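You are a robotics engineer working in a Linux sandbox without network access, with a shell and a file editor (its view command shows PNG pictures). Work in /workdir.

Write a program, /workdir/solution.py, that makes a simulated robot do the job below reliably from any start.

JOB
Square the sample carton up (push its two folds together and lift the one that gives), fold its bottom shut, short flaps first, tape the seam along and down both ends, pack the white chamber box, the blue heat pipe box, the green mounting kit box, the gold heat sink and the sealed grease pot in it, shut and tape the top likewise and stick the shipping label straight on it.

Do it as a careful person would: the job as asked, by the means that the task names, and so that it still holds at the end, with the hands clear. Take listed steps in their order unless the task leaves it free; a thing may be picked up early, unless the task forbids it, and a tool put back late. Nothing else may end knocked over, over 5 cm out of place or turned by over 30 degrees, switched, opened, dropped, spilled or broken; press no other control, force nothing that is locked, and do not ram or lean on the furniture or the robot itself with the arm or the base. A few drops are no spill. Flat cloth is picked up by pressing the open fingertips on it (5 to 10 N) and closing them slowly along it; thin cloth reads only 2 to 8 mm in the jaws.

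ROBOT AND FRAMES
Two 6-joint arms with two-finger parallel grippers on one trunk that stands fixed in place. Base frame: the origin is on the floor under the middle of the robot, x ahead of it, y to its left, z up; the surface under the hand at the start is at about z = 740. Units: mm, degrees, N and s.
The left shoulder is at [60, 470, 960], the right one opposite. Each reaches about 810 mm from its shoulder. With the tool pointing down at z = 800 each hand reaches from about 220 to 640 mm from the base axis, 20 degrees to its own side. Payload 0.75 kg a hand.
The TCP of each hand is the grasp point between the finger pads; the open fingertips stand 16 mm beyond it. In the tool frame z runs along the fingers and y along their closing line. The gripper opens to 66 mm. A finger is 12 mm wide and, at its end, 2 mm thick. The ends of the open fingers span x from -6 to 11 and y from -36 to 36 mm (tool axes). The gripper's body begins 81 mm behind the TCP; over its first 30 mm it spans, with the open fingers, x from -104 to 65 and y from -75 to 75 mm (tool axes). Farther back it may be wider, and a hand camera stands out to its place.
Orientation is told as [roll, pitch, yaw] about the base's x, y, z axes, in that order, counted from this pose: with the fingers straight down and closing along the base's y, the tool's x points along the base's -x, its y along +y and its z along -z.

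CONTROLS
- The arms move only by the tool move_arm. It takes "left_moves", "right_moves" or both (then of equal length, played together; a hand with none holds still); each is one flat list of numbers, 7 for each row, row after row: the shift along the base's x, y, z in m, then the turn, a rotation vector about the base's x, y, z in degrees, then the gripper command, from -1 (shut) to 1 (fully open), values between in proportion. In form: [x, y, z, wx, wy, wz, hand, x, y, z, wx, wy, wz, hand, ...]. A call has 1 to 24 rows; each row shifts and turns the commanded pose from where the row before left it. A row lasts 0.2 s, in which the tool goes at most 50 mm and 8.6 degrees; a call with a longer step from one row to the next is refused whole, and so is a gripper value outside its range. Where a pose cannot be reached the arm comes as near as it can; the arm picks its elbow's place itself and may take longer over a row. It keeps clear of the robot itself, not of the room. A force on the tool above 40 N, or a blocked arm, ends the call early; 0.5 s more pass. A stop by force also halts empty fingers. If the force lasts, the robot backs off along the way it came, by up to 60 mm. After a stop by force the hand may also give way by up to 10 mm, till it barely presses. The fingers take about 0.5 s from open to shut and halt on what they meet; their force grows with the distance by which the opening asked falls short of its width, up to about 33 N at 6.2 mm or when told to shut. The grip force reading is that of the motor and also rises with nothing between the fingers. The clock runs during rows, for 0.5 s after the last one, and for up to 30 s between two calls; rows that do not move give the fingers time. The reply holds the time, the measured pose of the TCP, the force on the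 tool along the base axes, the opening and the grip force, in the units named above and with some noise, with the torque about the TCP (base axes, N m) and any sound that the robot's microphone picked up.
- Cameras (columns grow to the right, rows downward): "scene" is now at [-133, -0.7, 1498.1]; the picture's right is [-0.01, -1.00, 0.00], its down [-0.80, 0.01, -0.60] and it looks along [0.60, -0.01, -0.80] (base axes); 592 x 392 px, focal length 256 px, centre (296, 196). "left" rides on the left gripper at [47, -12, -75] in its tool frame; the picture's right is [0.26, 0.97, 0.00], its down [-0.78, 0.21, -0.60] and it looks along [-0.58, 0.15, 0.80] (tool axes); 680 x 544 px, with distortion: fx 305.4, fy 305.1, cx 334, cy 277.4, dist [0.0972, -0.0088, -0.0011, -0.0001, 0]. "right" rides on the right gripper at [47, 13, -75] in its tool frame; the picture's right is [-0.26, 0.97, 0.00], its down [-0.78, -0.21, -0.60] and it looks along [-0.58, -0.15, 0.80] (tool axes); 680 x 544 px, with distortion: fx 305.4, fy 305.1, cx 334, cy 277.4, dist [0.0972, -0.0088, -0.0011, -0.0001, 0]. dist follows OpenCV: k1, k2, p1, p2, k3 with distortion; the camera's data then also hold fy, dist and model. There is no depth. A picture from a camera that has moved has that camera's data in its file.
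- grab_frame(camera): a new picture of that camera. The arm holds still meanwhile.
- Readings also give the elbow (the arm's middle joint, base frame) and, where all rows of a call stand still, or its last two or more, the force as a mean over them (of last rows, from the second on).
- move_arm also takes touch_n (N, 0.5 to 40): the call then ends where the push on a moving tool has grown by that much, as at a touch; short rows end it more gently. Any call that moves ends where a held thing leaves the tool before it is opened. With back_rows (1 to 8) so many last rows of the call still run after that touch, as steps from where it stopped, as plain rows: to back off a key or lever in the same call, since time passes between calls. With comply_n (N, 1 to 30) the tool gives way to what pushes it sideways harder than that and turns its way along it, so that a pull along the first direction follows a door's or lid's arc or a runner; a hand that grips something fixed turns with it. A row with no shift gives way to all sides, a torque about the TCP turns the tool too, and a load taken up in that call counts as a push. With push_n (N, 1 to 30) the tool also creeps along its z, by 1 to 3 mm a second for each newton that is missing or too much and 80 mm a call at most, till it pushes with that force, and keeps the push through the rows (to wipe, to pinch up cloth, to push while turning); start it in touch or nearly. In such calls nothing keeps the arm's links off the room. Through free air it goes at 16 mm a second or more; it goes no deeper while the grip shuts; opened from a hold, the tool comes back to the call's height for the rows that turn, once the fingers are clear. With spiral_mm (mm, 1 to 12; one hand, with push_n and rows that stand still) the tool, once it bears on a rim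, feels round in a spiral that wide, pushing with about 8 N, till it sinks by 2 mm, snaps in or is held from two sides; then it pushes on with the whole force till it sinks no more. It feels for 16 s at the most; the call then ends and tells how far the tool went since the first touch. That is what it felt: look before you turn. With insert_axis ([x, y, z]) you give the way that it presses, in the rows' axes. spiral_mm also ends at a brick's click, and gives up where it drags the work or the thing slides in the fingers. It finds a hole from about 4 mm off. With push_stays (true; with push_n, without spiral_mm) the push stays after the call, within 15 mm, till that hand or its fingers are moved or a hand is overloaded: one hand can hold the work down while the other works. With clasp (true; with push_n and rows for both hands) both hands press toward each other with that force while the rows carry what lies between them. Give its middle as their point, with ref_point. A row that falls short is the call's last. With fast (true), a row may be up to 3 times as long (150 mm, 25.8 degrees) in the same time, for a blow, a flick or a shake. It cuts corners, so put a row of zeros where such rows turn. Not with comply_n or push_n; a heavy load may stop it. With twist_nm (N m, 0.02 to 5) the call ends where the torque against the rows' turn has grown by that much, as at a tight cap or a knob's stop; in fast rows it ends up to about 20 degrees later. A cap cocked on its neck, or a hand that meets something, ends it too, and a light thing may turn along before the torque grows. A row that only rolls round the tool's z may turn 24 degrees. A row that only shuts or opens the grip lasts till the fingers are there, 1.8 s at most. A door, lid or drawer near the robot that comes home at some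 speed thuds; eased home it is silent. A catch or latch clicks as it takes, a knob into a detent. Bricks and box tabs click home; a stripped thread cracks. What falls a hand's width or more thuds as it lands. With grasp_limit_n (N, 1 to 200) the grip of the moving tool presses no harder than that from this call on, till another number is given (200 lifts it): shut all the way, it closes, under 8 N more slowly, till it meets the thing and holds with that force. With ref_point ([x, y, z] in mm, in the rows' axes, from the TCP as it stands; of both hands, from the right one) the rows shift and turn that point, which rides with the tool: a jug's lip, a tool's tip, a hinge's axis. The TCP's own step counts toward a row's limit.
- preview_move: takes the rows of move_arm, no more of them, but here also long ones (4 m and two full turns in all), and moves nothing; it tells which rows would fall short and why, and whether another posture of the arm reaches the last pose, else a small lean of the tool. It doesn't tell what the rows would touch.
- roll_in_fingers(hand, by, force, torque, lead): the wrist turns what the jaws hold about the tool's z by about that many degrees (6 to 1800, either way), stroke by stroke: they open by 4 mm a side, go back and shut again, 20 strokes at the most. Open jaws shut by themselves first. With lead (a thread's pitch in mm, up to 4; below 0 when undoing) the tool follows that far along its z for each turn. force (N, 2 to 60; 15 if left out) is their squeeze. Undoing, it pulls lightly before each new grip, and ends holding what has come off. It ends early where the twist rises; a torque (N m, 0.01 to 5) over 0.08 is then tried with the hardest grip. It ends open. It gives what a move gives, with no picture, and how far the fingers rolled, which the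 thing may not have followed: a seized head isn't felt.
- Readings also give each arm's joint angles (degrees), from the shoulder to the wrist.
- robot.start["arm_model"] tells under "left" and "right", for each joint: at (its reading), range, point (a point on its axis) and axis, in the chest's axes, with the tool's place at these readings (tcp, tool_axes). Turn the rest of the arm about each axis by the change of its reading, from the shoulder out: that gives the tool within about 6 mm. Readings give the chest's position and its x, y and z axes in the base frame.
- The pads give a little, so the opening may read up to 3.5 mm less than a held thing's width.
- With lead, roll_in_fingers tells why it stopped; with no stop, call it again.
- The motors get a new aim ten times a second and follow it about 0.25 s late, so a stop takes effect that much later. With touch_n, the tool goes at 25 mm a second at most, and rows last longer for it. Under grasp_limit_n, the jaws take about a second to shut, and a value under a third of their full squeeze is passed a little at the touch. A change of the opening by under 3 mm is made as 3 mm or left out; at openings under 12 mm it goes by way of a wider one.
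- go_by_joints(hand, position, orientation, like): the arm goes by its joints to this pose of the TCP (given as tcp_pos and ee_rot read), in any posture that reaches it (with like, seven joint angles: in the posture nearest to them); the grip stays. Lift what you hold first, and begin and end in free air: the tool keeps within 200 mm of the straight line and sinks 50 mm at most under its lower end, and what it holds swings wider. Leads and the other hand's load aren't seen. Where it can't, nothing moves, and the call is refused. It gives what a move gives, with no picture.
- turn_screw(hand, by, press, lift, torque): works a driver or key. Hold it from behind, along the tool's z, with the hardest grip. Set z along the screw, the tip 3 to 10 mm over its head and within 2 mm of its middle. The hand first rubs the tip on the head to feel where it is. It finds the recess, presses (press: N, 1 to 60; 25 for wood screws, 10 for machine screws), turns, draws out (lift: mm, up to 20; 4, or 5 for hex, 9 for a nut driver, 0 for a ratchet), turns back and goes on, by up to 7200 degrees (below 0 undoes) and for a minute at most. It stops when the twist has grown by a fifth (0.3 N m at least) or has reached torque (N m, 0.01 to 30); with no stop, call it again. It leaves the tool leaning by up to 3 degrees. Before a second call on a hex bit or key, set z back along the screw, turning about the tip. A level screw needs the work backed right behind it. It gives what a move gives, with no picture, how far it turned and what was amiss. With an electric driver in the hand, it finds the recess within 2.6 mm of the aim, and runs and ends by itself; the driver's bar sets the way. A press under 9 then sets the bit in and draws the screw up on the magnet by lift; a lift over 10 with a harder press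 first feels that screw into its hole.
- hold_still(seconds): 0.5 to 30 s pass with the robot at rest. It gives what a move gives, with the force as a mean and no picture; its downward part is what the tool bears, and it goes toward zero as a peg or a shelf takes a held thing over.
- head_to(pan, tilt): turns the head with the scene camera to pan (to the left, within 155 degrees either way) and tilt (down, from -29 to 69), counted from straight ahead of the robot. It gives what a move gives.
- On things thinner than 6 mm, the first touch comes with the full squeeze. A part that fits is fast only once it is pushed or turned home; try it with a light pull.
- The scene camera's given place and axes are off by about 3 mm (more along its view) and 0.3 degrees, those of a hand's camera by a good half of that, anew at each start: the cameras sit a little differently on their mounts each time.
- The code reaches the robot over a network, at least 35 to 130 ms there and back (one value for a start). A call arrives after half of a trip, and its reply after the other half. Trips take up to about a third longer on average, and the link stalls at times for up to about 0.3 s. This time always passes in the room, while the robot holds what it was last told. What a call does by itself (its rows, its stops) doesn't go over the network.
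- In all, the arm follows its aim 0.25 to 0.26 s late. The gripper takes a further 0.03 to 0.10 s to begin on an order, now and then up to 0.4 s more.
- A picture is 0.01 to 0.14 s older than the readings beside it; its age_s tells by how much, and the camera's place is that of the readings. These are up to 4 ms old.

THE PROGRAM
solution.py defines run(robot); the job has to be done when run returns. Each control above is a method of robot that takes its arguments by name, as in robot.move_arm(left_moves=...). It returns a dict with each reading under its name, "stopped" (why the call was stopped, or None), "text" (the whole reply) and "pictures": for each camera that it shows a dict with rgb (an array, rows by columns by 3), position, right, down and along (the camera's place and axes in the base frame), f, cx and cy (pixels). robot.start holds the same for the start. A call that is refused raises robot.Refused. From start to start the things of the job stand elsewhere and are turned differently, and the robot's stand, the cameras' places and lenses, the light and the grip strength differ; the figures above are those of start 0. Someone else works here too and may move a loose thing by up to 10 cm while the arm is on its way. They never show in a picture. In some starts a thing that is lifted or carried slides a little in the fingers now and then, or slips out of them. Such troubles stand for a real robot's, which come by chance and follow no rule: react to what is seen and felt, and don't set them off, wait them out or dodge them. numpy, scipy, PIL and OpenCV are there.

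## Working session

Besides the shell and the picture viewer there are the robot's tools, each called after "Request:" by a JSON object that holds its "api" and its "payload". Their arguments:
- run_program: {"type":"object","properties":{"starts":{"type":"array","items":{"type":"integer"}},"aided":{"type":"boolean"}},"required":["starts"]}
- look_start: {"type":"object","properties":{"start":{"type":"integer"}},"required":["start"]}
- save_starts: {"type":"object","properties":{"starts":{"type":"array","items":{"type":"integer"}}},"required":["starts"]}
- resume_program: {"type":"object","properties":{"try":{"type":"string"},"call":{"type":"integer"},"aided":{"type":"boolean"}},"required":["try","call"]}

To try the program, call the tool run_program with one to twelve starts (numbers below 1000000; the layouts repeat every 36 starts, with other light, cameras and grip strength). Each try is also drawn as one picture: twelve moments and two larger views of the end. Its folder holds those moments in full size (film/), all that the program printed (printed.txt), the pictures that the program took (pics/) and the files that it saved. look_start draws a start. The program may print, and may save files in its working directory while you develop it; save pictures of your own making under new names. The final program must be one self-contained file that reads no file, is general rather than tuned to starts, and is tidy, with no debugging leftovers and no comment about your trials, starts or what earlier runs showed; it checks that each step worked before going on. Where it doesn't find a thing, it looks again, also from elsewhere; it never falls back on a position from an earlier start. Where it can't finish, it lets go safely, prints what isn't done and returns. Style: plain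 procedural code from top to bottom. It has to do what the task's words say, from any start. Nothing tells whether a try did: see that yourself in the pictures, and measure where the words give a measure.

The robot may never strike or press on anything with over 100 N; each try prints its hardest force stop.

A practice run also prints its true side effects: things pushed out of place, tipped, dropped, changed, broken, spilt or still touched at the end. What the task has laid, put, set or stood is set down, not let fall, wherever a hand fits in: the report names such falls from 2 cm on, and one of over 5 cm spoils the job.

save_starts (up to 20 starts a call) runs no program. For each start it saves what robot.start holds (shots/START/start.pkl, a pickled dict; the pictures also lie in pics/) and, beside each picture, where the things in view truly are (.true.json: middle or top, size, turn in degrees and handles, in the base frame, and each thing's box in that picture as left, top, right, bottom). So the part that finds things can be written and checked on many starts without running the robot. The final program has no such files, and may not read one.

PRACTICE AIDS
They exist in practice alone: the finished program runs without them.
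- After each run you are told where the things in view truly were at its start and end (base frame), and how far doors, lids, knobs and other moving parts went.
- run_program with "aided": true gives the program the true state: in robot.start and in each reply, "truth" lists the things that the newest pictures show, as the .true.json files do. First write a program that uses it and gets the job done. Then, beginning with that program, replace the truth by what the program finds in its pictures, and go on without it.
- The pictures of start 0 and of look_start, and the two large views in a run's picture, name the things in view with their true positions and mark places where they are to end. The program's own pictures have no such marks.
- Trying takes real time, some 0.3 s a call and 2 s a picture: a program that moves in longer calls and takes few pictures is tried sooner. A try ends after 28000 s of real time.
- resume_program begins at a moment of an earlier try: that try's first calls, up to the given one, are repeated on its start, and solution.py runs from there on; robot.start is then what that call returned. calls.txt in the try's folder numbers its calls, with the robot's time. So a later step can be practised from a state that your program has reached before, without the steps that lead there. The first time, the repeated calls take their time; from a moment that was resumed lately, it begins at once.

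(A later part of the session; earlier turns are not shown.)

```bash
cd /workdir && cat fin/1_*.py fin/3_*.py
```

```text
import re
import cv2
import numpy as np
from scipy.ndimage import map_coordinates
from scipy.optimize import least_squares
from scipy.spatial.transform import Rotation
HANDS = ('left', 'right')
SIDE = {'left': -1.0, 'right': 1.0}
DOWN = np.diag([-1.0, 1.0, -1.0])
UP = np.array([0.0, 0.0, 1.0])
LIMITS = np.array([[-175, 175], [-104, 70], [2, 178], [-175, 175], [-105, 126], [-175, 175]], float)
TABLE = 740.0
LONG, WIDE, CARD, FLAP = 240.0, 170.0, 3.9, 86.3
HALF = (50.7, 46.8, 50.7, 46.8)
TOP, END = HALF[0] + CARD / 2, (LONG + CARD) / 2
S = {}
class Trouble(Exception):
    """A step did not work."""
def need(condition, complaint):
    if not condition: raise Trouble(complaint)
def A(*values): return np.array(values, float)
def unit(v): return np.asarray(v, float) / np.linalg.norm(v)
def cos(degrees): return np.cos(np.radians(degrees))
def sin(degrees): return np.sin(np.radians(degrees))
def wrap(angle, period=360): return (angle + period / 2) % period - period / 2
def Rx(a): return A((1, 0, 0), (0, cos(a), -sin(a)), (0, sin(a), cos(a)))
def Ry(a): return A((cos(a), 0, sin(a)), (0, 1, 0), (-sin(a), 0, cos(a)))
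def Rz(a): return A((cos(a), -sin(a), 0), (sin(a), cos(a), 0), (0, 0, 1))
def turn_by(vector): return cv2.Rodrigues(np.radians(np.asarray(vector, float)))[0]
def turn_of(R): return np.degrees(Rotation.from_matrix(R).as_rotvec())
def yaw_of(R): return np.degrees(np.arctan2(R[1, 0], R[0, 0]))
def rot_of(rpy): return Rotation.from_euler('xyz', rpy, degrees=True).as_matrix() @ DOWN
def rpy_of(R): return Rotation.from_matrix(R @ DOWN).as_euler('xyz', degrees=True)
def frame(z, y=None, x=None):
    """The axes that have this z, and their y or x as near as can be to the given one."""
    z = unit(z)
    if y is None: y = np.cross(z, x)
    y = unit(y - z * (y @ z))
    return np.column_stack([np.cross(y, z), y, z])
def other(h): return HANDS[h == 'left']
def shoulder(h): return A(60, -470 * SIDE[h], 960)
def chain(h, q):
    """The tool's place and axes at joint angles q, and a point on each joint's axis with that axis."""
    R1 = Rz(q[0]); R2 = R1 @ Ry(q[1]); R3 = R2 @ Ry(q[2]); R4 = R3 @ Rz(q[3]); R5 = R4 @ Ry(q[4]); R6 = R5 @ Rz(q[5])
    base = shoulder(h); elbow = base + R2 @ A(59.55, 0, 300); wrist = elbow + 300 * R3[:, 2]
    axes = A(R1[:, 2], R2[:, 1], R3[:, 1], R4[:, 2], R5[:, 1], R6[:, 2])
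    return wrist + 199.7 * R6[:, 2], R6, A(base, base, elbow, elbow, wrist, wrist), axes
def fk(h, q): return chain(h, q)[:2]
def ik(h, pose, bend=1, margin=1.0):
    """Joint angles for a pose with the wrist bent the given way (1 or -1), or None."""
    p, R = pose[:2]; wrist = p - 199.7 * R[:, 2] - shoulder(h)
    upper, crook = np.hypot(59.55, 300), np.arctan2(59.55, 300)
    c = (wrist @ wrist - upper ** 2 - 300 ** 2) / (600 * upper)
    if abs(c) > 0.995: return None
    elbow = np.arccos(c)
    lift = np.arctan2(np.hypot(*wrist[:2]), wrist[2]) - np.arctan2(300 * np.sin(elbow), upper + 300 * c) - crook
    arm = np.degrees([np.arctan2(wrist[1], wrist[0]), lift, elbow + crook])
    M = (Rz(arm[0]) @ Ry(arm[1] + arm[2])).T @ R
    roll, spin = np.arctan2(bend * M[1, 2], bend * M[0, 2]), np.arctan2(bend * M[2, 1], -bend * M[2, 0])
    q = np.concatenate([arm, np.degrees([roll, bend * np.arccos(np.clip(M[2, 2], -1, 1)), spin])])
    return q if np.all(q > LIMITS[:, 0] + margin) and np.all(q < LIMITS[:, 1] - margin) else None
def block(low, high): return (A(*low) + A(*high)) / 2, np.eye(3), (A(*high) - A(*low)) / 2
def placed(boxes, p, R): return [(p + R @ middle, R @ axes, half) for middle, axes, half in boxes]
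def grown(boxes, by): return [(middle, axes, half + by) for middle, axes, half in boxes]
def corners(half, middle=(0, 0, 0)): return A(*middle) + np.array([(x, y, z) for x in (-1, 1) for y in (-1, 1) for z in (-1, 1)]) * half
def ring(x, y, z, radius): return np.array([(x + radius * cos(t), y + radius * sin(t), z) for t in range(0, 360, 15)])
def box_gap(points, boxes):
    """How far each point lies outside the nearest box. A box is (middle, axes, half sizes)."""
    middle, axes, half = (np.array(v) for v in zip(*boxes))
    d = np.abs((points.reshape(1, -1, 3) - middle[:, None]) @ axes) - half[:, None]
    return (np.linalg.norm(np.maximum(d, 0), axis=-1) + np.minimum(d.max(-1), 0)).min(0).reshape(points.shape[:-1])
def first_hit(boxes, origin, ways):
    """How many lengths each ray goes till it meets a box."""
    middle, axes, half = (np.array(v) for v in zip(*boxes))
    start = np.einsum('bij,bi->bj', axes, origin - middle)[:, None]; way = ways @ axes; way[np.abs(way) < 1e-9] = 1e-9
    one, two = (-half[:, None] - start) / way, (half[:, None] - start) / way
    enter, leave = np.minimum(one, two).max(2), np.maximum(one, two).min(2)
    return np.where((enter <= leave) & (enter > 0), enter, np.inf).min(0)
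def carton_boards(angle, lower=0, long=(0, 0), short=(0, 0)):
    """Walls and flaps as boxes, with x along the first long wall and z along the tube.

    angle is that between the walls; lower, long and short tell how far the flaps at -z and at +z are folded in.
    """
    u = A(cos(angle), sin(angle), 0); x = A(1, 0, 0); lift = A(0, CARD * max(0.0, u[0]) / 2, 0); boards = []
    walls = ((x, -u * WIDE / 2 - lift, LONG, long[0]), (u, x * LONG / 2 - lift, WIDE, short[0]), (-x, u * WIDE / 2 + lift, LONG, long[1]), (-u, -x * LONG / 2 + lift, WIDE, short[1]))
    for (along, middle, length, upper), half in zip(walls, HALF):
        inward = np.cross(UP, along)
        boards.append((middle, np.column_stack([along, inward, UP]), A(length / 2 + CARD / 2 * (angle > 30), CARD / 2, half)))
        for end, fold in ((-UP, lower), (UP, upper)):
            out = end * cos(fold) + inward * sin(fold)
            boards.append((middle + end * half + out * FLAP / 2, np.column_stack([along, np.cross(out, along), out]), A(length / 2 - CARD, CARD / 2, FLAP / 2)))
    return boards
def lying(x, y, yaw, angle=2):
    """A carton is (middle, axes, angle between its walls). This one lies on a long wall, its bottom towards the robot."""
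    return A(x, y, TABLE + CARD / 2 * (1 + max(0, cos(angle))) + WIDE / 2 * sin(angle)), Rz(yaw) @ Rx(90), angle
def standing(x, y, yaw, angle=90, up=0):
    """The carton on the edges of its top flaps."""
    return A(x, y, TABLE + FLAP + HALF[0] + up), Rz(yaw), angle
def upright(x, y, yaw, angle=90):
    """The carton on its taped bottom."""
    return A(x, y, TABLE + TOP), Rz(yaw), angle
def shape(carton, long=(0, 0), short=(0, 0)):
    on_bottom = carton[1][2, 2] > 0.9 and carton[0][2] < TABLE + FLAP
    return placed(carton_boards(carton[2], 90 * on_bottom, long, short), *carton[:2])
PARKED = {h: A(SIDE[h] * 20, -25, 115, 0, 75, SIDE[h] * 20) for h in HANDS}
HAND_BALLS = A(*[(x, y, -96, 19) for x in (-11, 11) for y in (-62, -31, 0, 31, 62)], (-86, 0, -113, 27), (-60, 0, -112, 22), (-35, 0, -112, 20), (47, -10, -90, 21), (47, 10, -90, 21), (0, 0, -130, 37), (0, 0, -165, 37), (0, 0, -200, 37))
FINGER_BALLS = A((2.5, 2, 10, 6.5), (2.5, 4, -2, 8), (2.5, 6, -16, 10), (2.5, 8, -34, 13), (2.5, 12, -57, 18))
ROOM = {'table': [block((-400, -900, 600), (1400, 900, TABLE))], 'robot': [block((-420, -640, 700), (177, 640, 833)), block((-300, -60, 800), (-110, 60, 1600))]}
def mirrored(h): return A(SIDE[h], 1, 1, SIDE[h], 1, SIDE[h])
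def read_joints(h): return np.delete(A(*S['reply'][h + '_joint angles']), 2) * mirrored(h)
def joints(h): return read_joints(h) + S['offset'][h]
def width(h): return float(S['reply'][h + '_width'])
def goal(h): return fk(h, S['goal'][h])
def lag(h):
    """How far the hand is from where it was sent."""
    read = A(*S['reply'][h + '_tcp_pos'])
    return read + fk(h, joints(h))[0] - fk(h, read_joints(h))[0] - goal(h)[0]
def carry(h, middle=A(0, 0, 0), kg=0, balls=np.zeros((0, 4))):
    """Notes what a hand holds, in the tool's frame; with only h, that it is empty."""
    S['load'][h], S['held'][h] = (middle, kg), balls
def aim_for(h, q, way):
    """The pose to command so that the soft joints come to rest at q after turning the given way."""
    p, R, at, axes = chain(h, q); base, elbow, wrist = at[::2]; torque = np.zeros(6); load, kg = S['load'][h]
    masses = ((2, (base + elbow) / 2, 0.8), (3, elbow + 0.35 * (wrist - elbow), 0.32), (4, elbow + 0.85 * (wrist - elbow), 0.42), (6, p - R @ A(-10, 0, 125), 0.85), (6, p + R @ load, kg))
    for n, middle, mass in masses: torque[:n] += (np.cross((middle - at[:n]) / 1000, -9.81 * mass * UP) * axes[:n]).sum(1)
    sag = A(0, 0.177, 0.05, 0.17, 0.5, 0) * torque; friction = A(0.22, 0.68 + 0.074 * abs(torque[1]), 0.52, 0.3, 0.3, 0.22)
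    p, R = fk(h, q - S['offset'][h] - sag + way * friction)
    return p + S['trim'][h], R
def take_stock(h):
    """After a stop the command lies about where the arm is."""
    S['goal'][h], S['way'][h], S['trim'][h] = joints(h), np.zeros(6), np.zeros(3)
    S['aim'][h] = aim_for(h, S['goal'][h], 0); S['unsure'].add(h)
def jump(h, q):
    """Goes by the joints, also into the wrist's other posture, and so knows the command exactly."""
    S['trim'][h] = np.zeros(3); way = np.sign(q - S['goal'][h]); p, R = aim_for(h, q, way)
    like = np.insert((q - S['offset'][h]) * mirrored(h), 2, 0)
    S['reply'] = S['robot'].go_by_joints(hand=h, position=p.tolist(), orientation=rpy_of(R).tolist(), like=like.tolist())
    S['goal'][h], S['way'][h], S['aim'][h] = q, way, (p, R); S['unsure'].discard(h)
    if S['reply']['stopped']: take_stock(h); raise Trouble(S['reply']['stopped'])
def send(paths, pace):
    """Plays paths of (joint angles, jaw opening), at most pace mm a row. Tells at which entry it was stopped, or None."""
    rows = {h: [] for h in paths}; entry = []
    for i in range(max(len(path) for path in paths.values())):
        steps = {}
        for h, path in paths.items():
            q, jaw = path[min(i, len(path) - 1)]; change = q - S['goal'][h]
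            S['way'][h] = np.where(np.abs(change) > 0.03, np.sign(change), S['way'][h]); S['goal'][h] = q
            if jaw is not None: S['jaw'][h] = jaw
            old, new = S['aim'][h], aim_for(h, q, S['way'][h]); S['aim'][h] = new
            steps[h] = new[0] - old[0], turn_of(new[1] @ old[1].T)
        parts = int(max(max(np.linalg.norm(shift) / pace, np.linalg.norm(turn) / min(8.55, pace / 2.5)) for shift, turn in steps.values())) + 1
        for h, (shift, turn) in steps.items(): rows[h] += [[*shift / parts / 1000, *turn / parts, np.clip(S['jaw'][h] / 33 - 1, -1, 1)]] * parts
        entry += [i] * parts
    for first in range(0, len(entry), 24):
        S['reply'] = S['robot'].move_arm(**{h + '_moves': [float(v) for row in rows[h][first:first + 24] for v in row] for h in rows})
        S['snaps'] += S['reply']['text'].count('snap')
        if S['reply']['stopped'] or 'out of reach' in S['reply']['text']:
            for h in HANDS if 'other arm' in S['reply']['text'] else paths: take_stock(h)
            row = re.search(r'row (\d+)', S['reply']['stopped'] or '')
            return entry[min(first + (int(row[1]) - 1 if row else 23), len(entry) - 1)]
    return None
def play(paths, pace=49.5):
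    """Plays the paths; after a stop, which the joints' friction alone can cause, it goes on once more, slowly."""
    stop = send(paths, pace)
    if stop is not None and 'left the tool' not in S['reply']['text']:
        stop = send({h: path[min(stop, len(path) - 1):] for h, path in paths.items()}, min(pace, 9))
    need(stop is None, S['reply']['stopped'] or 'a pose was out of reach')
def solve(h, pose):
    q = ik(h, pose, np.sign(S['goal'][h][4]))
    need(q is not None, f'the {h} hand cannot reach {np.round(pose[0])}')
    return q
def track(pace=49.5, **ways):
    """Leads the hands through their poses. A pose is (place, axes, jaw opening or None)."""
    paths = {h: [(solve(h, pose), pose[2]) for pose in poses] for h, poses in ways.items()}
    for h, path in paths.items():
        need(np.abs(np.diff([S['goal'][h]] + [q for q, _ in path], axis=0)).max() < 50, f'the {h} wrist would have to turn over')
    play(paths, pace)
def line(a, b, n): return [(a[0] + (b[0] - a[0]) * t, turn_by(turn_of(b[1] @ a[1].T) * t) @ a[1], b[2]) for t in np.arange(1, n + 1) / n]
def rows_for(a, b, step): return int(max(np.linalg.norm(b[0] - a[0]) / step, np.linalg.norm(turn_of(b[1] @ a[1].T)) / min(8, step / 3))) + 1
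def dense(poses, step=30): return poses[:1] + [pose for a, b in zip(poses, poses[1:]) for pose in line(a, b, rows_for(a, b, step))]
def go(step=40, wait=0, **goals):
    """Leads the hands straight to their poses."""
    n = max(rows_for(goal(h), pose, step) for h, pose in goals.items())
    track(**{h: line(goal(h), pose, n) + [pose] * wait for h, pose in goals.items()})
def jaws(wait=4, **openings): play({h: [(S['goal'][h], opening)] * wait for h, opening in openings.items()})
def rest(seconds): S['reply'] = S['robot'].hold_still(seconds=seconds)
def settle(*hands):
    """In free air: trims the command by most of what the hand has missed its goal by."""
    for h in hands: S['trim'][h] = np.clip(S['trim'][h] - 0.8 * lag(h), -8, 8)
def shifted(pose, by, jaw=None): return pose[0] + by, pose[1], pose[2] if jaw is None and len(pose) > 2 else jaw
def backed(pose, by, jaw=None): return shifted(pose, -by * pose[1][:, 2], jaw)
def at_tip(tip, R, jaw, x=2.5, y=0):
    """The pose that puts the point (x, y) of the fingertips' end at tip."""
    return tip - R @ A(x, y, 16), R, jaw
def leaning(out, tilt):
    """The axes of a hand that points down and leans towards out, its wide side uppermost."""
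    return frame(-out * sin(tilt) - UP * cos(tilt), x=out - 0.1 * UP)
def pressing(h, tip, bearing=False):
    """The pose that puts the shut fingers' end on tip; bearing, it lies as much deeper as the arm gives under a light press."""
    inward = (shoulder(h) - tip) * A(1, 1, 0); far = np.linalg.norm(inward); depth = bearing * (1.5 + (far / 220) ** 2)
    return at_tip(tip - depth * UP, leaning(unit(inward), np.interp(far, (250, 450, 600, 760), (-10, 5, 22, 50))), 0, 8)
def touch(**poses):
    """Lowers the hands from just above their poses till they meet something. Tells for each how far above its pose that is."""
    height = dict.fromkeys(poses, 8); free = list(poses)
    go(step=7, wait=1, **{h: shifted(poses[h], height[h] * UP) for h in free}); loose = {h: min(lag(h)[2], 2) for h in poses}
    for _ in range(8):
        for h in free: height[h] -= 3
        go(wait=1, **{h: shifted(poses[h], height[h] * UP) for h in free}); free = [h for h in free if lag(h)[2] < loose[h] + 2]
        if not free: return {h: height[h] + lag(h)[2] for h in poses}
    raise Trouble('the fingers met nothing')
def turns(axis, degrees):
    M = np.zeros((len(degrees), 3, 3)); i, j = (axis + 1) % 3, (axis + 2) % 3
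    M[:, axis, axis] = 1; M[:, i, i] = M[:, j, j] = cos(degrees); M[:, j, i] = sin(degrees); M[:, i, j] = -sin(degrees)
    return M
def balls(h, Q, jaw=None, fingers=True):
    """Balls that cover the arm and what it holds, for each row of joint angles: their middles and radii."""
    Q = np.atleast_2d(Q); finger = FINGER_BALLS + A(0, (S['jaw'][h] if jaw is None else jaw) / 2, 0, 0)
    R2 = turns(2, Q[:, 0]) @ turns(1, Q[:, 1]); R3 = R2 @ turns(1, Q[:, 2]); R6 = R3 @ turns(2, Q[:, 3]) @ turns(1, Q[:, 4]) @ turns(2, Q[:, 5])
    elbow = shoulder(h) + R2 @ A(59.55, 0, 300); wrist = elbow + 300 * R3[:, :, 2]
    own = np.vstack([HAND_BALLS] + [finger, finger * A(1, -1, 1, 1), S['held'][h]] * fingers)
    hand = wrist[:, None] + (own[:, :3] + 199.7 * UP) @ R6.transpose(0, 2, 1)
    arm = [elbow + (wrist - elbow) * t for t in np.linspace(0, 0.86, 7)] + [shoulder(h) + (elbow - shoulder(h)) * t for t in (0.4, 0.6, 0.8)]
    return np.concatenate([hand, np.stack(arm, 1)], 1), np.append(own[:, 3], [34] * 10)
def arms_gap(one, two): return (np.linalg.norm(one[0][:, :, None] - two[0][:, None], axis=-1) - one[1][:, None] - two[1]).min((1, 2))
def obstacles(*but): return [box for name, boxes in {**ROOM, **S['things']}.items() if name not in but for box in boxes]
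def clearance(h, Q, boxes, jaw=None, fingers=True):
    middles, radii = balls(h, Q, jaw, fingers)
    return (box_gap(middles, boxes) - radii).min(1)
def route(h, end, beside, jaw):
    """Corners of a short way by the joints that keeps clear of all things and of the other arm at the angles beside."""
    start = S['goal'][h]; boxes = obstacles(); rival = balls(other(h), beside); dice = np.random.default_rng(1); weight = A(1, 1.2, 0.8, 0.4, 0.5, 0.3)
    def gaps(Q): return np.minimum(clearance(h, Q, boxes, jaw), arms_gap(balls(h, Q, jaw), rival) - 10)
    tight = np.minimum(gaps([start, end]) - 2, 25)
    def free(a, b):
        Q = np.linspace(a, b, int(np.abs(b - a) @ weight / 2.5) + 3)
        wanted = np.minimum(*(np.minimum(25, gap + 0.8 * np.abs(Q - q) @ weight) for gap, q in zip(tight, (start, end))))
        return np.all(gaps(Q) >= wanted)
    if free(start, end): return [start, end]
    trees = [[[start]], [[end]]]
    for n in range(900):
        mine, theirs = trees[n % 2], trees[1 - n % 2]; root = mine[dice.integers(len(mine)) if n > 60 else 0]
        stray = A(SIDE[h] * -8, -22, 0, 0, 0, 0) + dice.normal(size=6) * A(16, 14, 20, 18, 18, 18)
        via = root[-1] + (theirs[0][0] - root[-1]) * dice.uniform(0, 0.7) * (n % 6 < 4) + min(1, 0.25 + n / 80) * stray * (1 if n % 6 < 4 else 0.3)
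        via = np.clip(via, (-120, -70, 30, -170, -100, -170), (120, 65, 150, 170, 118, 170)); via[4] = np.sign(root[-1][4]) * max(22, abs(via[4]))
        if not free(root[-1], via): continue
        mine.append(root + [via])
        for mate in sorted(theirs, key=lambda way: np.abs(way[-1] - via) @ weight + 30 * len(way))[:3]:
            if free(via, mate[-1]): return (mine[-1] + mate[::-1])[::-1 if n % 2 else 1]
    raise Trouble(f'the {h} hand finds no free way')
def route_path(h, end, jaw, beside):
    """The route as a path whose entries are about one row apart."""
    stops = route(h, end, beside, max(S['jaw'][h], jaw or 0)); path = []; S['trim'][h] = np.zeros(3)
    for a, b in zip(stops, stops[1:]):
        poses = [fk(h, q) for q in np.linspace(a, b, 7)]
        rows = max(max(np.linalg.norm(u[0] - v[0]) / 45, np.linalg.norm(turn_of(u[1] @ v[1].T)) / 7.8) for u, v in zip(poses, poses[1:]))
        path += [(q, jaw) for q in np.linspace(a, b, int(max(6 * rows, np.abs(b - a).max() / 12)) + 2)[1:]]
    return path + path[-1:]
def travel(pace=49.5, **goals):
    """Brings the hands through free air to their goals, given as (joint angles, jaw opening)."""
    if len(goals) == 2 and all(q[4] * S['goal'][h][4] > 0 for h, (q, _) in goals.items()):
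        paths = {h: route_path(h, *goals[h], PARKED[other(h)]) for h in HANDS}; rows = range(max(len(path) for path in paths.values()))
        gap = arms_gap(*(balls(h, [path[min(i, len(path) - 1)][0] for i in rows]) for h, path in paths.items()))
        if gap.min() >= min(30, gap[0] - 2, gap[-1] - 2): return play(paths, pace)
    for h in sorted(goals, key=lambda h: -arms_gap(balls(h, goals[h][0]), balls(other(h), S['goal'][other(h)]))[0]):
        path = route_path(h, *goals[h], S['goal'][other(h)]); bend = A(*[q[4] for q, _ in path]) * np.sign(S['goal'][h][4])
        if bend[-1] < 0:
            first, last = np.argmax(bend < 10), np.argmax(bend < max(-12, bend[-1] + 0.01))
            if first: play({h: path[:first]}, pace)
            jump(h, path[last][0]); path = path[last:]
        play({h: path}, pace)
def park(*hands):
    away = [h for h in hands if np.abs(S['goal'][h] - PARKED[h]).max() > 4]
    if away: travel(**{h: (PARKED[h], None if len(S['held'][h]) else 66) for h in away})
    for h in sorted(S['unsure'].intersection(hands)): jump(h, PARKED[h])
def plan(h, poses):
    """Joint angles for all poses, in one posture of the wrist, and how many degrees of room they leave."""
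    best = (None, -9)
    for bend in (1, -1):
        Q = [ik(h, pose, bend) for pose in poses]
        if any(q is None for q in Q) or np.abs(np.diff(Q, axis=0)).max(initial=0) > 90: continue
        Q = np.array(Q); room = min((Q - LIMITS[:, 0]).min(), (LIMITS[:, 1] - Q).min(), np.abs(Q[:, 4]).min() - 8, Q[:, 2].min() - 25)
        if best[1] < min(room, 3): best = Q, room
    return best
def reach(**ways):
    """Brings each hand to the first of its poses, in a posture of the wrist that suits all of them."""
    plans = {h: plan(h, poses)[0] for h, poses in ways.items()}
    for h, Q in plans.items(): need(Q is not None, f'the {h} hand cannot follow its way from {np.round(ways[h][0][0])}')
    travel(**{h: (Q[0], ways[h][0][2]) for h, Q in plans.items()}); settle(*ways)
```

```bash
cd /workdir && cat fin/4_*.py fin/5_*.py
```

```text
LOOKOUTS = (('left', (290, 350, 1060), (270, 340)), ('left', (450, 380, 1060), (490, 380)), ('left', (470, 130, 1060), (560, 100)), ('right', (470, -110, 1060), (580, -80)), ('right', (450, -370, 1060), (500, -400)), ('left', (320, 190, 1040), (290, 160)), ('left', (260, 450, 1000), (250, 460)), ('right', (350, -200, 1040), (350, -180)))
def corrected(cam, offset, fix):
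    """The camera at its true place, given the joints' offsets and the error of its mount."""
    p, R = cam['told']
    if cam['name'] in HANDS:
        tool, axes = fk(cam['name'], cam['q'] + offset); p, R = tool + axes @ cam['mount'][0], axes @ cam['mount'][1]
    return dict(cam, p=p + R @ fix[:3], R=R @ turn_by(fix[3:]))
def look(name):
    """A new picture, with the boxes of what hides the table in it."""
    cam = camera_of(S['robot'].grab_frame(camera=name)['pictures'][name])
    cam.update(name=name, told=(cam['p'], cam['R']), blind=grown(ROOM['robot'][:1], 6))
    cam['blind'] += [(cam['p'] + (middle - cam['p']) / 3, R, (half + 4) / 3) for middle, R, half in S['things']['leaflet']]
    for h in HANDS:
        if h == name:
            cam['q'] = read_joints(h); p, R = fk(h, cam['q']); cam['mount'] = R.T @ (cam['p'] - p), R.T @ cam['R']
            finger = [(A(2.5, width(h) / 2 + y, z), A(x, y + 1, half)) for x, y, z, half in ((8, 4, 6, 11), (10, 8, -18, 13), (14, 13, -46, 15), (18, 18, -72, 11))]
            cam['blind'] += placed([(middle * A(1, side, 1), np.eye(3), half) for middle, half in finger for side in (-1, 1)], *fk(h, joints(h)))
        else:
            middles, radii = balls(h, joints(h)); cam['blind'] += [(middle, np.eye(3), np.full(3, 0.9 * radius)) for middle, radius in zip(middles[0], radii)]
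    return corrected(cam, S['offset'].get(name), S['fix'][name])
def view_joints(h, eye, target, roll=0):
    """Joint angles that put the hand's camera near eye, with the target in the clear part of its picture, or None."""
    for _ in range(14):
        z = unit(target - eye); q = ik(h, (eye + 75 * z, frame(z, x=A(-1, 0, 0))), margin=0)
        if q is not None:
            q[5] = roll; R = fk(h, q)[1] @ Ry(20); q = ik(h, (eye - R @ A(47, 0, -75), R), margin=4)
        if q is not None and q[2] > 40 and q[4] > 15 and clearance(h, q, obstacles(), 66)[0] > 25: return q
        eye = eye + 15 * unit(shoulder(h) - eye) * A(1, 1, 0)
    return None
def view(h, eye, target, roll=0):
    """A list with the hand's picture of the target, or an empty one if it cannot get there."""
    q = view_joints(h, A(*eye), A(*target), roll)
    if q is None: return []
    park(other(h)); travel(**{h: (q, 66)}); jaws(wait=1, **{h: 66})
    return [look(h)]
def overview():
    """The scene camera's picture with both hands out of its way."""
    park(*HANDS)
    return look('scene')
def calibrate(scene, flat):
    """Finds the joints' offsets and the errors of the cameras' mounts from many pictures of the flat carton."""
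    middle = A(flat[0], flat[1], TABLE); cams = [scene]
    for h in HANDS:
        for x, y, z, roll in ((-20, -130, 340, 10), (-130, -110, 300, 70), (-20, -300, 260, 120), (110, -200, 290, -10), (-40, -220, 340, -80)):
            cams += view(h, np.clip(middle + A(x, y * SIDE[h], z), (270, -900, 0), (560, 900, 2000)), middle, roll * SIDE[h])
    def parts(x): return {'left': x[3:9], 'right': x[9:15]}, {'left': x[15:21], 'right': x[21:27], 'scene': x[27:33]}
    def world(x):
        offset, fix = parts(x)
        return [corrected(cam, offset.get(cam['name']), fix[cam['name']] + slack) for cam, slack in zip(cams, x[33:].reshape(-1, 6))], shape(lying(*x[:3]))
    spread = A(10, 10, 2, *[0.5, 0.5, 0.5, 1.5, 1.5, 1.5] * 2, *[0.6, 0.6, 1, 0.08, 0.08, 0.08] * 2, 3, 3, 5, 0.3, 0.3, 0.3, *[1, 1, 1, 0.12, 0.12, 0.12] * len(cams))
    x, share = fit_outline(world, np.append(flat, 0 * spread[3:]), spread, [45, 30, 20, 10, 5, 3, 3, 2, 2], gap=10)
    need(share > 0.5, 'the cameras do not agree on the flat carton')
    offset, S['fix'] = parts(x)
    for h in HANDS: S['goal'][h] = S['goal'][h] + offset[h] - S['offset'][h]
    S['offset'] = offset; note_carton(lying(*x[:3]))
def note(name, place):
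    S['places'][name] = A(*place); S['things'][name] = [solid(name, *place)]
def forget(name):
    S['places'].pop(name, None); S['things'].pop(name, None)
def note_carton(carton, long=(0, 0), short=(0, 0)):
    S['carton'] = carton; S['things']['carton'] = shape(carton, long, short)
def screens(name):
    """What else stands on the table, made high enough that nothing is sought on top of it."""
    low = [(middle, R, half + A(3, 3, 14)) for thing in S['places'] if thing != name for middle, R, half in S['things'][thing]]
    return low + grown(S['things']['carton'], 3) + [(S['carton'][0], Rz(yaw_of(S['carton'][1])), A(200, 134, 32))] * int(S['carton'][2] < 10)
def seek(names, cams, least=0):
    """Finds things anywhere on the table, with more and more pictures; the first few lookouts are always used."""
    missing = list(names)
    for name in names: forget(name)
    for n, (h, eye, target) in enumerate(LOOKOUTS):
        cams = cams + view(h, eye, (*target, TABLE))
        for name in list(missing) if n + 1 >= least else ():
            place, score = locate(cams, name, screens(name))
            if score > {'white': 0.85, 'pot': 0.85, 'gun': 0.45}.get(name, 0.6): note(name, place); missing.remove(name)
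        if not missing: return
    raise Trouble('not found: ' + ', '.join(missing))
def close_look(h, name):
    """Measures a thing anew with the hand that hovers over it; if it is not there any more it is forgotten."""
    place, score = locate([look(h)], name, screens(name), S['places'][name], 36)
    if score < (0.18 if name == 'gun' else 0.3): forget(name); raise Trouble(f'the {name} is not where it was')
    note(name, place)
def see_carton(posture, long=0, short=0, near=None):
    """Looks where the carton is now and how far its long flaps are folded, which it tells."""
    near = A(*S['carton'][0][:2], yaw_of(S['carton'][1])) if near is None else near
    angles = (2, 20, 40, 60, 90, 110) if posture is lying else (90,)
    for pan in (0, 8, -8, 0):
        if pan != S['pan']: S['reply'] = S['robot'].head_to(pan=pan, tilt=52); S['pan'] = pan
        x, share = find_carton(overview(), posture, near, angles, long, short)
        if share > 0.55: break
    need(share > 0.55, 'the carton does not look as it should')
    note_carton(posture(*x[:3], max(x[3], 2)), x[4:], (short, short))
    return x[4:]
def survey():
    """Sets the cameras right and finds everything on the table."""
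    scene = overview(); S['things']['leaflet'] = find_leaflet(scene); flat = find_flat(scene)
    for pan in (12, -12):
        if flat is None: S['reply'] = S['robot'].head_to(pan=pan, tilt=58); S['pan'] = pan; scene = look('scene'); flat = find_flat(scene)
    need(flat is not None, 'the flat carton was not found')
    note_carton(lying(*flat)); calibrate(scene, flat); before = S['carton'][0]; see_carton(lying)
    need(np.linalg.norm(S['carton'][0] - before) < 6, 'the carton was moved while the cameras were set')
    scene = look('scene'); S['things']['leaflet'] = find_leaflet(scene); S['near edge'], S['left edge'] = find_table(scene)
    seek(('gun', 'label', 'blue', 'green', 'white', 'gold', 'pot'), [scene], least=5)
    x = max(345, S['near edge'] + 105)
    y = np.clip(S['places']['gun'][1] + 370, -120, 40); S['flat at'] = A(x + 5, y, -90); S['fold at'] = A(x + 5, max(y, 0), -90)
    S['tape at'] = A(x, -50, -25); S['pack at'] = A(x - 5, 10, -25)
def between(keys, step=30):
    """States of the carton, in small steps through the given ones."""
    states = keys[:1]
    for a, b in zip(keys, keys[1:]):
        turn = turn_of(b[1] @ a[1].T); n = int(max(np.linalg.norm(b[0] - a[0]) / step, (np.linalg.norm(turn) + abs(b[2] - a[2])) / 6.5)) + 1
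        states += [(a[0] + (b[0] - a[0]) * t, turn_by(turn * t) @ a[1], a[2] + (b[2] - a[2]) * t) for t in np.arange(1, n + 1) / n]
    return states
def carton_near(place, by, turn):
    p, R, _ = S['carton']
    return np.linalg.norm(p[:2] - place[:2]) < by and abs(wrap(yaw_of(R) - place[2])) < turn
def rim_of(carton):
    """Points round the flat carton's edge."""
    spots = [(x, 0, z) for x in range(-205, 206, 41) for z in (-137, 137)] + [(x, 0, z) for x in (-205, 205) for z in (-90, -45, 0, 45, 90)]
    return carton[0] + A(*spots) @ carton[1].T
def drag_way():
    """States of the flat carton on the way to where it is opened that keeps it clearest of the gun and the feeder."""
    start = A(*S['carton'][0][:2], yaw_of(S['carton'][1])); end = S['flat at']; fixed = S['things']['gun'] + S['things']['label'] + S['things']['leaflet']
    ways = [between([lying(*start), lying(*start + (end - start) * A(shift, shift, turn)), lying(*end)], 20) for shift, turn in ((0.5, 0.5), (0.9, 0.3), (0.3, 0.9))]
    return max(ways, key=lambda way: min(25, box_gap(np.array([rim_of(state) for state in way[1:]]), fixed).min()))
def place_flat():
    """Drags the flat carton under two fingertips to where both hands can open it."""
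    see_carton(lying)
    if carton_near(S['flat at'], 14, 4): return
    way = drag_way()
    def hand(h, state, z, bearing=False): return pressing(h, (state[0] + state[1] @ A(135 * SIDE[h], 0, 0)) * A(1, 1, 0) + (TABLE + 12 + z) * UP, bearing)
    reach(**{h: [hand(h, way[0], 55)] + [hand(h, state, 0, True) for state in way] for h in HANDS})
    go(step=20, wait=1, **{h: hand(h, way[0], 20) for h in HANDS}); settle(*HANDS); top = touch(**{h: hand(h, way[0], 0) for h in HANDS})
    track(20, **{h: [hand(h, state, top[h], True) for state in way + way[-1:]] + [hand(h, way[-1], z) for z in (5, 20, 60)] for h in HANDS})
    see_carton(lying, near=S['flat at'])
    need(carton_near(S['flat at'], 25, 7), 'the flat carton did not come along')
def square_up():
    """The left hand backs one fold while the right pushes the other, lifts it, and bends the walls past square."""
    see_carton(lying); p, R, start = S['carton']
    if start > 75: return
    e = R[:, 0]; a = np.cross(UP, e); c = p * A(1, 1, 0) + TABLE * UP - 20 * a + 85 * (1 - cos(start)) * e; gap = 40; floor = np.zeros(3)
    def backing(out, z, tilt=18): return at_tip(c - (205 + out) * e + z * UP, leaning(-e, tilt), 50, -3)
    def fork(tip, tilt=25):
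        axes = frame(-e * sin(tilt) - UP * cos(tilt), x=-a)
        return at_tip(tip + floor, axes, gap, y=np.sign(axes[:, 1] @ e) * gap / 2)
    def beside(out, z): return fork(c + (205 + out) * e + z * UP)
    def arc(t, up=0):
        tilt = np.interp(t, (20, 60, 100, 160), (25, 40, 40, 10)); wall = max(t, 90 - tilt); fold = c + (35 + WIDE * cos(t)) * e + (4 + WIDE * sin(t)) * UP
        seat = CARD * (e * sin(t) - UP * cos(t)) - (e * cos(wall) + UP * sin(wall)) * (gap * sin(tilt) - CARD * (1 + cos(t))) / sin(wall)
        squeeze = np.interp(t, (9, 25, 50, 70), (22, 13, 2, 0)) * unit(c - 205 * e - fold)
        return fork(fold + seat * np.interp(t, (10, 35), (0, 1)) + squeeze + (up - np.interp(t, (66, 84, 95, 120), (0, 3, 3, 0))) * UP, tilt)
    def backed_at(t): return backing(np.interp(t, (30, 50, 88), (-5, -3, 1)), np.interp(t, (30, 88), (4, 13)), np.interp(t, (24, 88), (18, 44)))
    if start < 8:
        reach(right=[beside(14, 70), arc(88), arc(138)], left=[backing(12, 70)]); go(step=20, wait=1, right=beside(14, 22), left=backing(12, 18)); settle(*HANDS)
        floor[2] = 2 + touch(right=beside(14, 2))['right']
        go(step=7, wait=1, right=beside(12, 9), left=backing(12, 2)); S['trim']['right'][2] -= lag('right')[2]
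        go(step=6, right=beside(-19, 9), left=backing(-5, 3)); track(right=[arc(t) for t in (3.5, 5, 7, 9, 12)]); track(right=[arc(t) for t in (15, 19, 24)])
    else:
        ways = {'right': [shifted(arc(start), v) for v in (45 * e + 45 * UP, 35 * e + 10 * UP, 0)], 'left': [shifted(backed_at(start), v) for v in (60 * UP - 25 * e, 8 * UP - 20 * e, 0)]}
        reach(**ways); track(15, **ways)
    angles = [t for t in (30, 36, 42, 48, 54, 60, 66, 72, 78, 84, 88) if t > start]
    track(right=[arc(t) for t in angles], left=[backed_at(t) for t in angles])
    track(left=[shifted(goal('left'), up * UP - out * e) for out, up in ((8, 3), (18, 14), (35, 40), (60, 80), (85, 120), (110, 160), (140, 190))])
    track(right=[arc(t) for t in [*np.linspace(88, 138, 10)[1:]] + [138] * 15])
    track(right=[arc(t, 2) for t in np.linspace(138, 104, 7)[1:]] + [arc(t, up) for t, up in ((98, 9), (93, 15), (88, 27), (85, 48), (85, 83))])
    middle = c - 85 * e + 20 * a; note_carton(lying(middle[0], middle[1], yaw_of(R), 90)); see_carton(lying)
    need(75 < S['carton'][2] < 108, 'the carton did not stay open')
def clasp(ways, lifted):
    """Both hands close on the carton (first three poses), carry it, and draw off (last three)."""
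    reach(**ways); go(wait=1, **{h: way[1] for h, way in ways.items()}); settle(*HANDS)
    go(step=7, wait=1, **{h: way[2] for h, way in ways.items()}); S['aloft'] = True
    track(**{h: way[3:-3] + way[-4:-3] for h, way in ways.items()}); S['aloft'] = False; note_carton(lifted)
    track(**{h: dense(way[-3:]) for h, way in ways.items()})
def stand_up():
    """Clasps the tube by its short walls and stands it bottom upward."""
    if S['carton'][1][2, 2] < 0.5:
        see_carton(lying); p, R, _ = S['carton']; end = standing(*S['fold at'])
        halfway = A(*(p + end[0])[:2] / 2, TABLE + 182), Rz((yaw_of(R) + S['fold at'][2]) / 2) @ Rx(45), 90
        way = between([(p, R, 90), (p + 40 * UP, R, 90), halfway] + [standing(*S['fold at'], up=up) for up in (20, 10, 4, -2)])
        def hand(h, carton, off, up=0):
            normal, w = A(SIDE[h], 0, 0), A(0, -0.9, 0.436); axes = carton[1] @ frame(w * sin(6) - normal * cos(6), x=w + 0.5 * normal)
            return at_tip(carton[0] + carton[1] @ (normal * (LONG / 2 + CARD + off) + A(0, 35, 0)) + up * UP, axes, 66, -3)
        clasp({h: [hand(h, way[0], 40, 70), hand(h, way[0], 22)] + [hand(h, state, -15) for state in way] + [hand(h, way[-1], *off) for off in ((6, 0), (25, 0), (45, 70))] for h in HANDS}, end)
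    see_carton(standing)
def hinge_of(carton, wall):
    """The middle of the hinge of a wall's upper flap, and its axes: along the hinge, inward, and out of the tube."""
    p, R, angle = carton; middle, axes, half = carton_boards(angle)[3 * wall]
    return p + R @ (middle + half[2] * UP), R @ axes
def on_flap(wall, fold, radius, off=0):
    """A point off the outer face of a wall's upper flap when that is folded in so far."""
    hinge, axes = hinge_of(S['carton'], wall); inward, out = axes[:, 1], axes[:, 2]
    return hinge + radius * (out * cos(fold) + inward * sin(fold)) + (CARD / 2 + off) * (out * sin(fold) - inward * cos(fold))
def long_wall(h): return 1 - int(SIDE[h])
def short_wall(h): return 2 - int(SIDE[h])
def fold_short():
    """Bends both short flaps far down, so that they spring back to level."""
    def hand(h, fold, off=0):
        tip = on_flap(short_wall(h), fold, np.interp(fold, (0, 90, 120, 160), (58, 47, 47, 55)), off)
        return at_tip(tip, leaning(SIDE[h] * S['carton'][1][:, 0], np.interp(fold, (0, 80, 125, 160), (52, 40, 36, 8))), 0, np.interp(fold, (35, 60), (-3, 8)))
    ways = {h: [shifted(hand(h, 0, 25), 50 * UP), hand(h, 0, 25), hand(h, 0, 8)] + [hand(h, fold) for fold in np.linspace(8, 153, 15)] for h in HANDS}
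    reach(**ways); track(**{h: dense(way) for h, way in ways.items()}); rest(4)
    missed = max(np.linalg.norm(lag(h)) for h in HANDS)
    track(**{h: [hand(h, fold) for fold in np.linspace(153, 75, 7)[1:]] + [backed(hand(h, 75), by) for by in (30, 70)] for h in HANDS})
    see_carton(standing, 0, 88)
    need(missed < 20, 'the short flaps did not go down')
def steer():
    """Takes the standing carton by its long flaps and turns it so that its seam suits the hand that tapes."""
    see_carton(standing, 0, 88); p, R, angle = S['carton']
    if carton_near(S['tape at'], 15, 5): return
    way = between([S['carton'], (p + 10 * UP, R, angle), standing(*S['tape at'], up=10), standing(*S['tape at'], up=-1)]); ways = {}
    def pinch(h, carton):
        hinge, axes = hinge_of(carton, long_wall(h))
        return hinge + axes @ A(25, 0, FLAP - 11), frame(-axes @ A(sin(42), 0, cos(42)), x=axes[:, 0]), None
    for h in HANDS:
        held = [pinch(h, state) for state in way]
        ways[h] = [shifted(backed(held[0], 15), 42 * UP, 56)] + held + [shifted(held[-1], 48 * UP, 56)]
    reach(**ways); go(step=15, wait=1, **{h: poses[1] for h, poses in ways.items()}); jaws(left=0, right=0)
    track(**{h: poses[2:-1] + poses[-2:-1] for h, poses in ways.items()}); note_carton(way[-1], (0, 0), (88, 88))
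    jaws(left=56, right=56); go(step=20, **{h: poses[-1] for h, poses in ways.items()})
    see_carton(standing, 0, 88)
    need(carton_near(S['tape at'], 25, 8), 'the carton did not turn with the hands')
def long_hand(h, fold, off=0, along=0):
    """The hand that pushes its long flap inward."""
    _, R, _ = S['carton']; tip = on_flap(long_wall(h), fold, np.interp(fold, (0, 90), (58, 50)), off) + along * R[:, 0]
    return at_tip(tip, leaning(-SIDE[h] * R[:, 1], np.interp(fold, (0, 90), (48, 42)) - 8 * SIDE[h]), 0, np.interp(fold, (35, 60), (-3, 8)))
def release_long(posture, along):
    """Holds the long flaps down till their creases have set, lets them rise, and checks that they stay over the short ones."""
    rest(4)
    track(**{h: [long_hand(h, fold, 0, along[h]) for fold in (80, 65, 50, 40)] + [backed(long_hand(h, 40, 0, along[h]), by) for by in (25, 50)] for h in HANDS})
    note_carton(S['carton'], (52, 52), (88, 88))
    need(see_carton(posture, 52, 88).min() > 35, 'the long flaps did not fold')
def fold_long():
    ways = {h: [shifted(long_hand(h, 0, 25), 50 * UP), long_hand(h, 0, 25), long_hand(h, 0, 8)] + [long_hand(h, fold) for fold in np.linspace(8, 97, 10)] for h in HANDS}
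    reach(**ways); track(**{h: dense(way) for h, way in ways.items()})
    release_long(standing, {'left': 0, 'right': 0})
def turn_over():
    """Clasps the long walls, turns the carton end over end and stands it on its taped bottom."""
    if S['carton'][0][2] > TABLE + FLAP:
        see_carton(standing, 90, 90); p, R, _ = S['carton']; end = upright(*S['pack at']); low = end[0][2]
        def hand(h, share, z, off=-10):
            normal, w = A(0, -SIDE[h], 0), Ry(210) @ UP; lean = np.interp(share, (0, 1), (-12, 20))
            C = Rz(yaw_of(R) + wrap(S['pack at'][2] - yaw_of(R)) * share) @ Ry(-180 * share); middle = A(*(p + (end[0] - p) * share)[:2], z)
            return at_tip(middle + C @ (normal * (WIDE / 2 + CARD / 2 + off) - 18 * UP), C @ frame(-normal * cos(lean) - w * sin(lean), x=-w), 66, np.interp(share, (0.2, 0.55), (-3, 8)))
        rising = [(0, p[2] + z) for z in (0, 25, 50)] + [(share, TABLE + 200) for share in np.linspace(0.02, 0.9, 21)]
        sinking = [(0.94, low + 125), (0.97, low + 95)] + [(1, low + z) for z in (65, 40, 20, 10, 4, -2)] + [(1, low, 6), (1, low + 5, 25), (1, low + 130, 45)]
        clasp({h: [shifted(hand(h, 0, p[2], 40), 90 * UP), hand(h, 0, p[2], 22)] + [hand(h, *state) for state in rising + sinking] for h in HANDS}, end)
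    see_carton(upright)
def fold_out():
    """Bends the long top flaps outward, which makes room for the hands."""
    def hand(h, fold, radius, off=0): return at_tip(on_flap(long_wall(h), fold, radius, -CARD - off), leaning(-SIDE[h] * S['carton'][1][:, 1], 30), 0, 8)
    bent = [(fold, np.interp(fold, (-85, 0), (52, 62)), np.interp(fold, (-35, 0), (0, 14))) for fold in np.linspace(0, -86, 10)]
    ways = {h: [shifted(hand(h, 0, 64, 30), 55 * UP), hand(h, 0, 64, 30)] + [hand(h, *state) for state in bent] for h in HANDS}
    reach(**ways); track(25, **{h: dense(way) for h, way in ways.items()}); rest(4)
    track(**{h: [hand(h, fold, 55) for fold in (-70, -55, -40)] + [shifted(hand(h, -30, 60), z * UP) for z in (15, 50)] for h in HANDS})
    note_carton(S['carton'], (-46, -46))
    need(see_carton(upright, -46).max() < -25, 'the long flaps did not stay out')
def shut_top():
    """Folds the short flaps, holds both with the left hand's open fingers, and folds the long ones over them."""
    see_carton(upright, -44); p, R, _ = S['carton']; e, a = R[:, 0], R[:, 1]; along = {'left': -25, 'right': 65}
    def short(h, fold, off=0):
        lean = UP - SIDE[h] * 0.42 * a + SIDE[h] * e * np.interp(fold, (0, 70), (0.3, 0.3 if h == 'right' else 0))
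        tip = on_flap(short_wall(h), fold, np.interp(fold, (0, 90), (60, 52 if h == 'right' else 62)), off + np.interp(fold, (0, 70), (3, 0)))
        return at_tip(tip - SIDE[h] * 38 * a, frame(-lean, x=-SIDE[h] * a), 0)
    def wedge(x, z, jaw=66): return at_tip(p + R @ A(x, 38, HALF[1] + z), short('left', 90)[1], jaw)
    ways = {h: [shifted(short(h, 0, 22), 55 * UP), short(h, 0, 22)] + [short(h, fold) for fold in np.linspace(0, 105 + 5 * SIDE[h], 12)] for h in HANDS}
    reach(**ways); track(25, **{h: dense(way) for h, way in ways.items()})
    track(12, left=[wedge(-42, -9, 30)] + [wedge(x, z) for x, z in ((-24, -9), (-10, -12), (0, -15), (0, -22), (0, -22))])
    track(25, right=[shifted(short('right', 90), R @ A(*by)) for by in ((0, 0, 0), (15, -15, 30), (20, -60, 85))])
    for h in ('right', 'left'):
        way = [backed(long_hand(h, -62, 10, along[h]), 70), long_hand(h, -62, 10, along[h])] + [long_hand(h, fold, 0, along[h]) for fold in np.linspace(-52, 94, 14)]
        track(30, **{h: dense([shifted(goal(h), 0, 0), shifted(way[0], 35 * UP), way[0]])}); settle(h); track(30, **{h: dense(way)})
        if h == 'right': track(20, left=[wedge(0, 10), wedge(0, 50, 0), shifted(wedge(0, 90, 0), 40 * a)])
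    release_long(upright, along)
```

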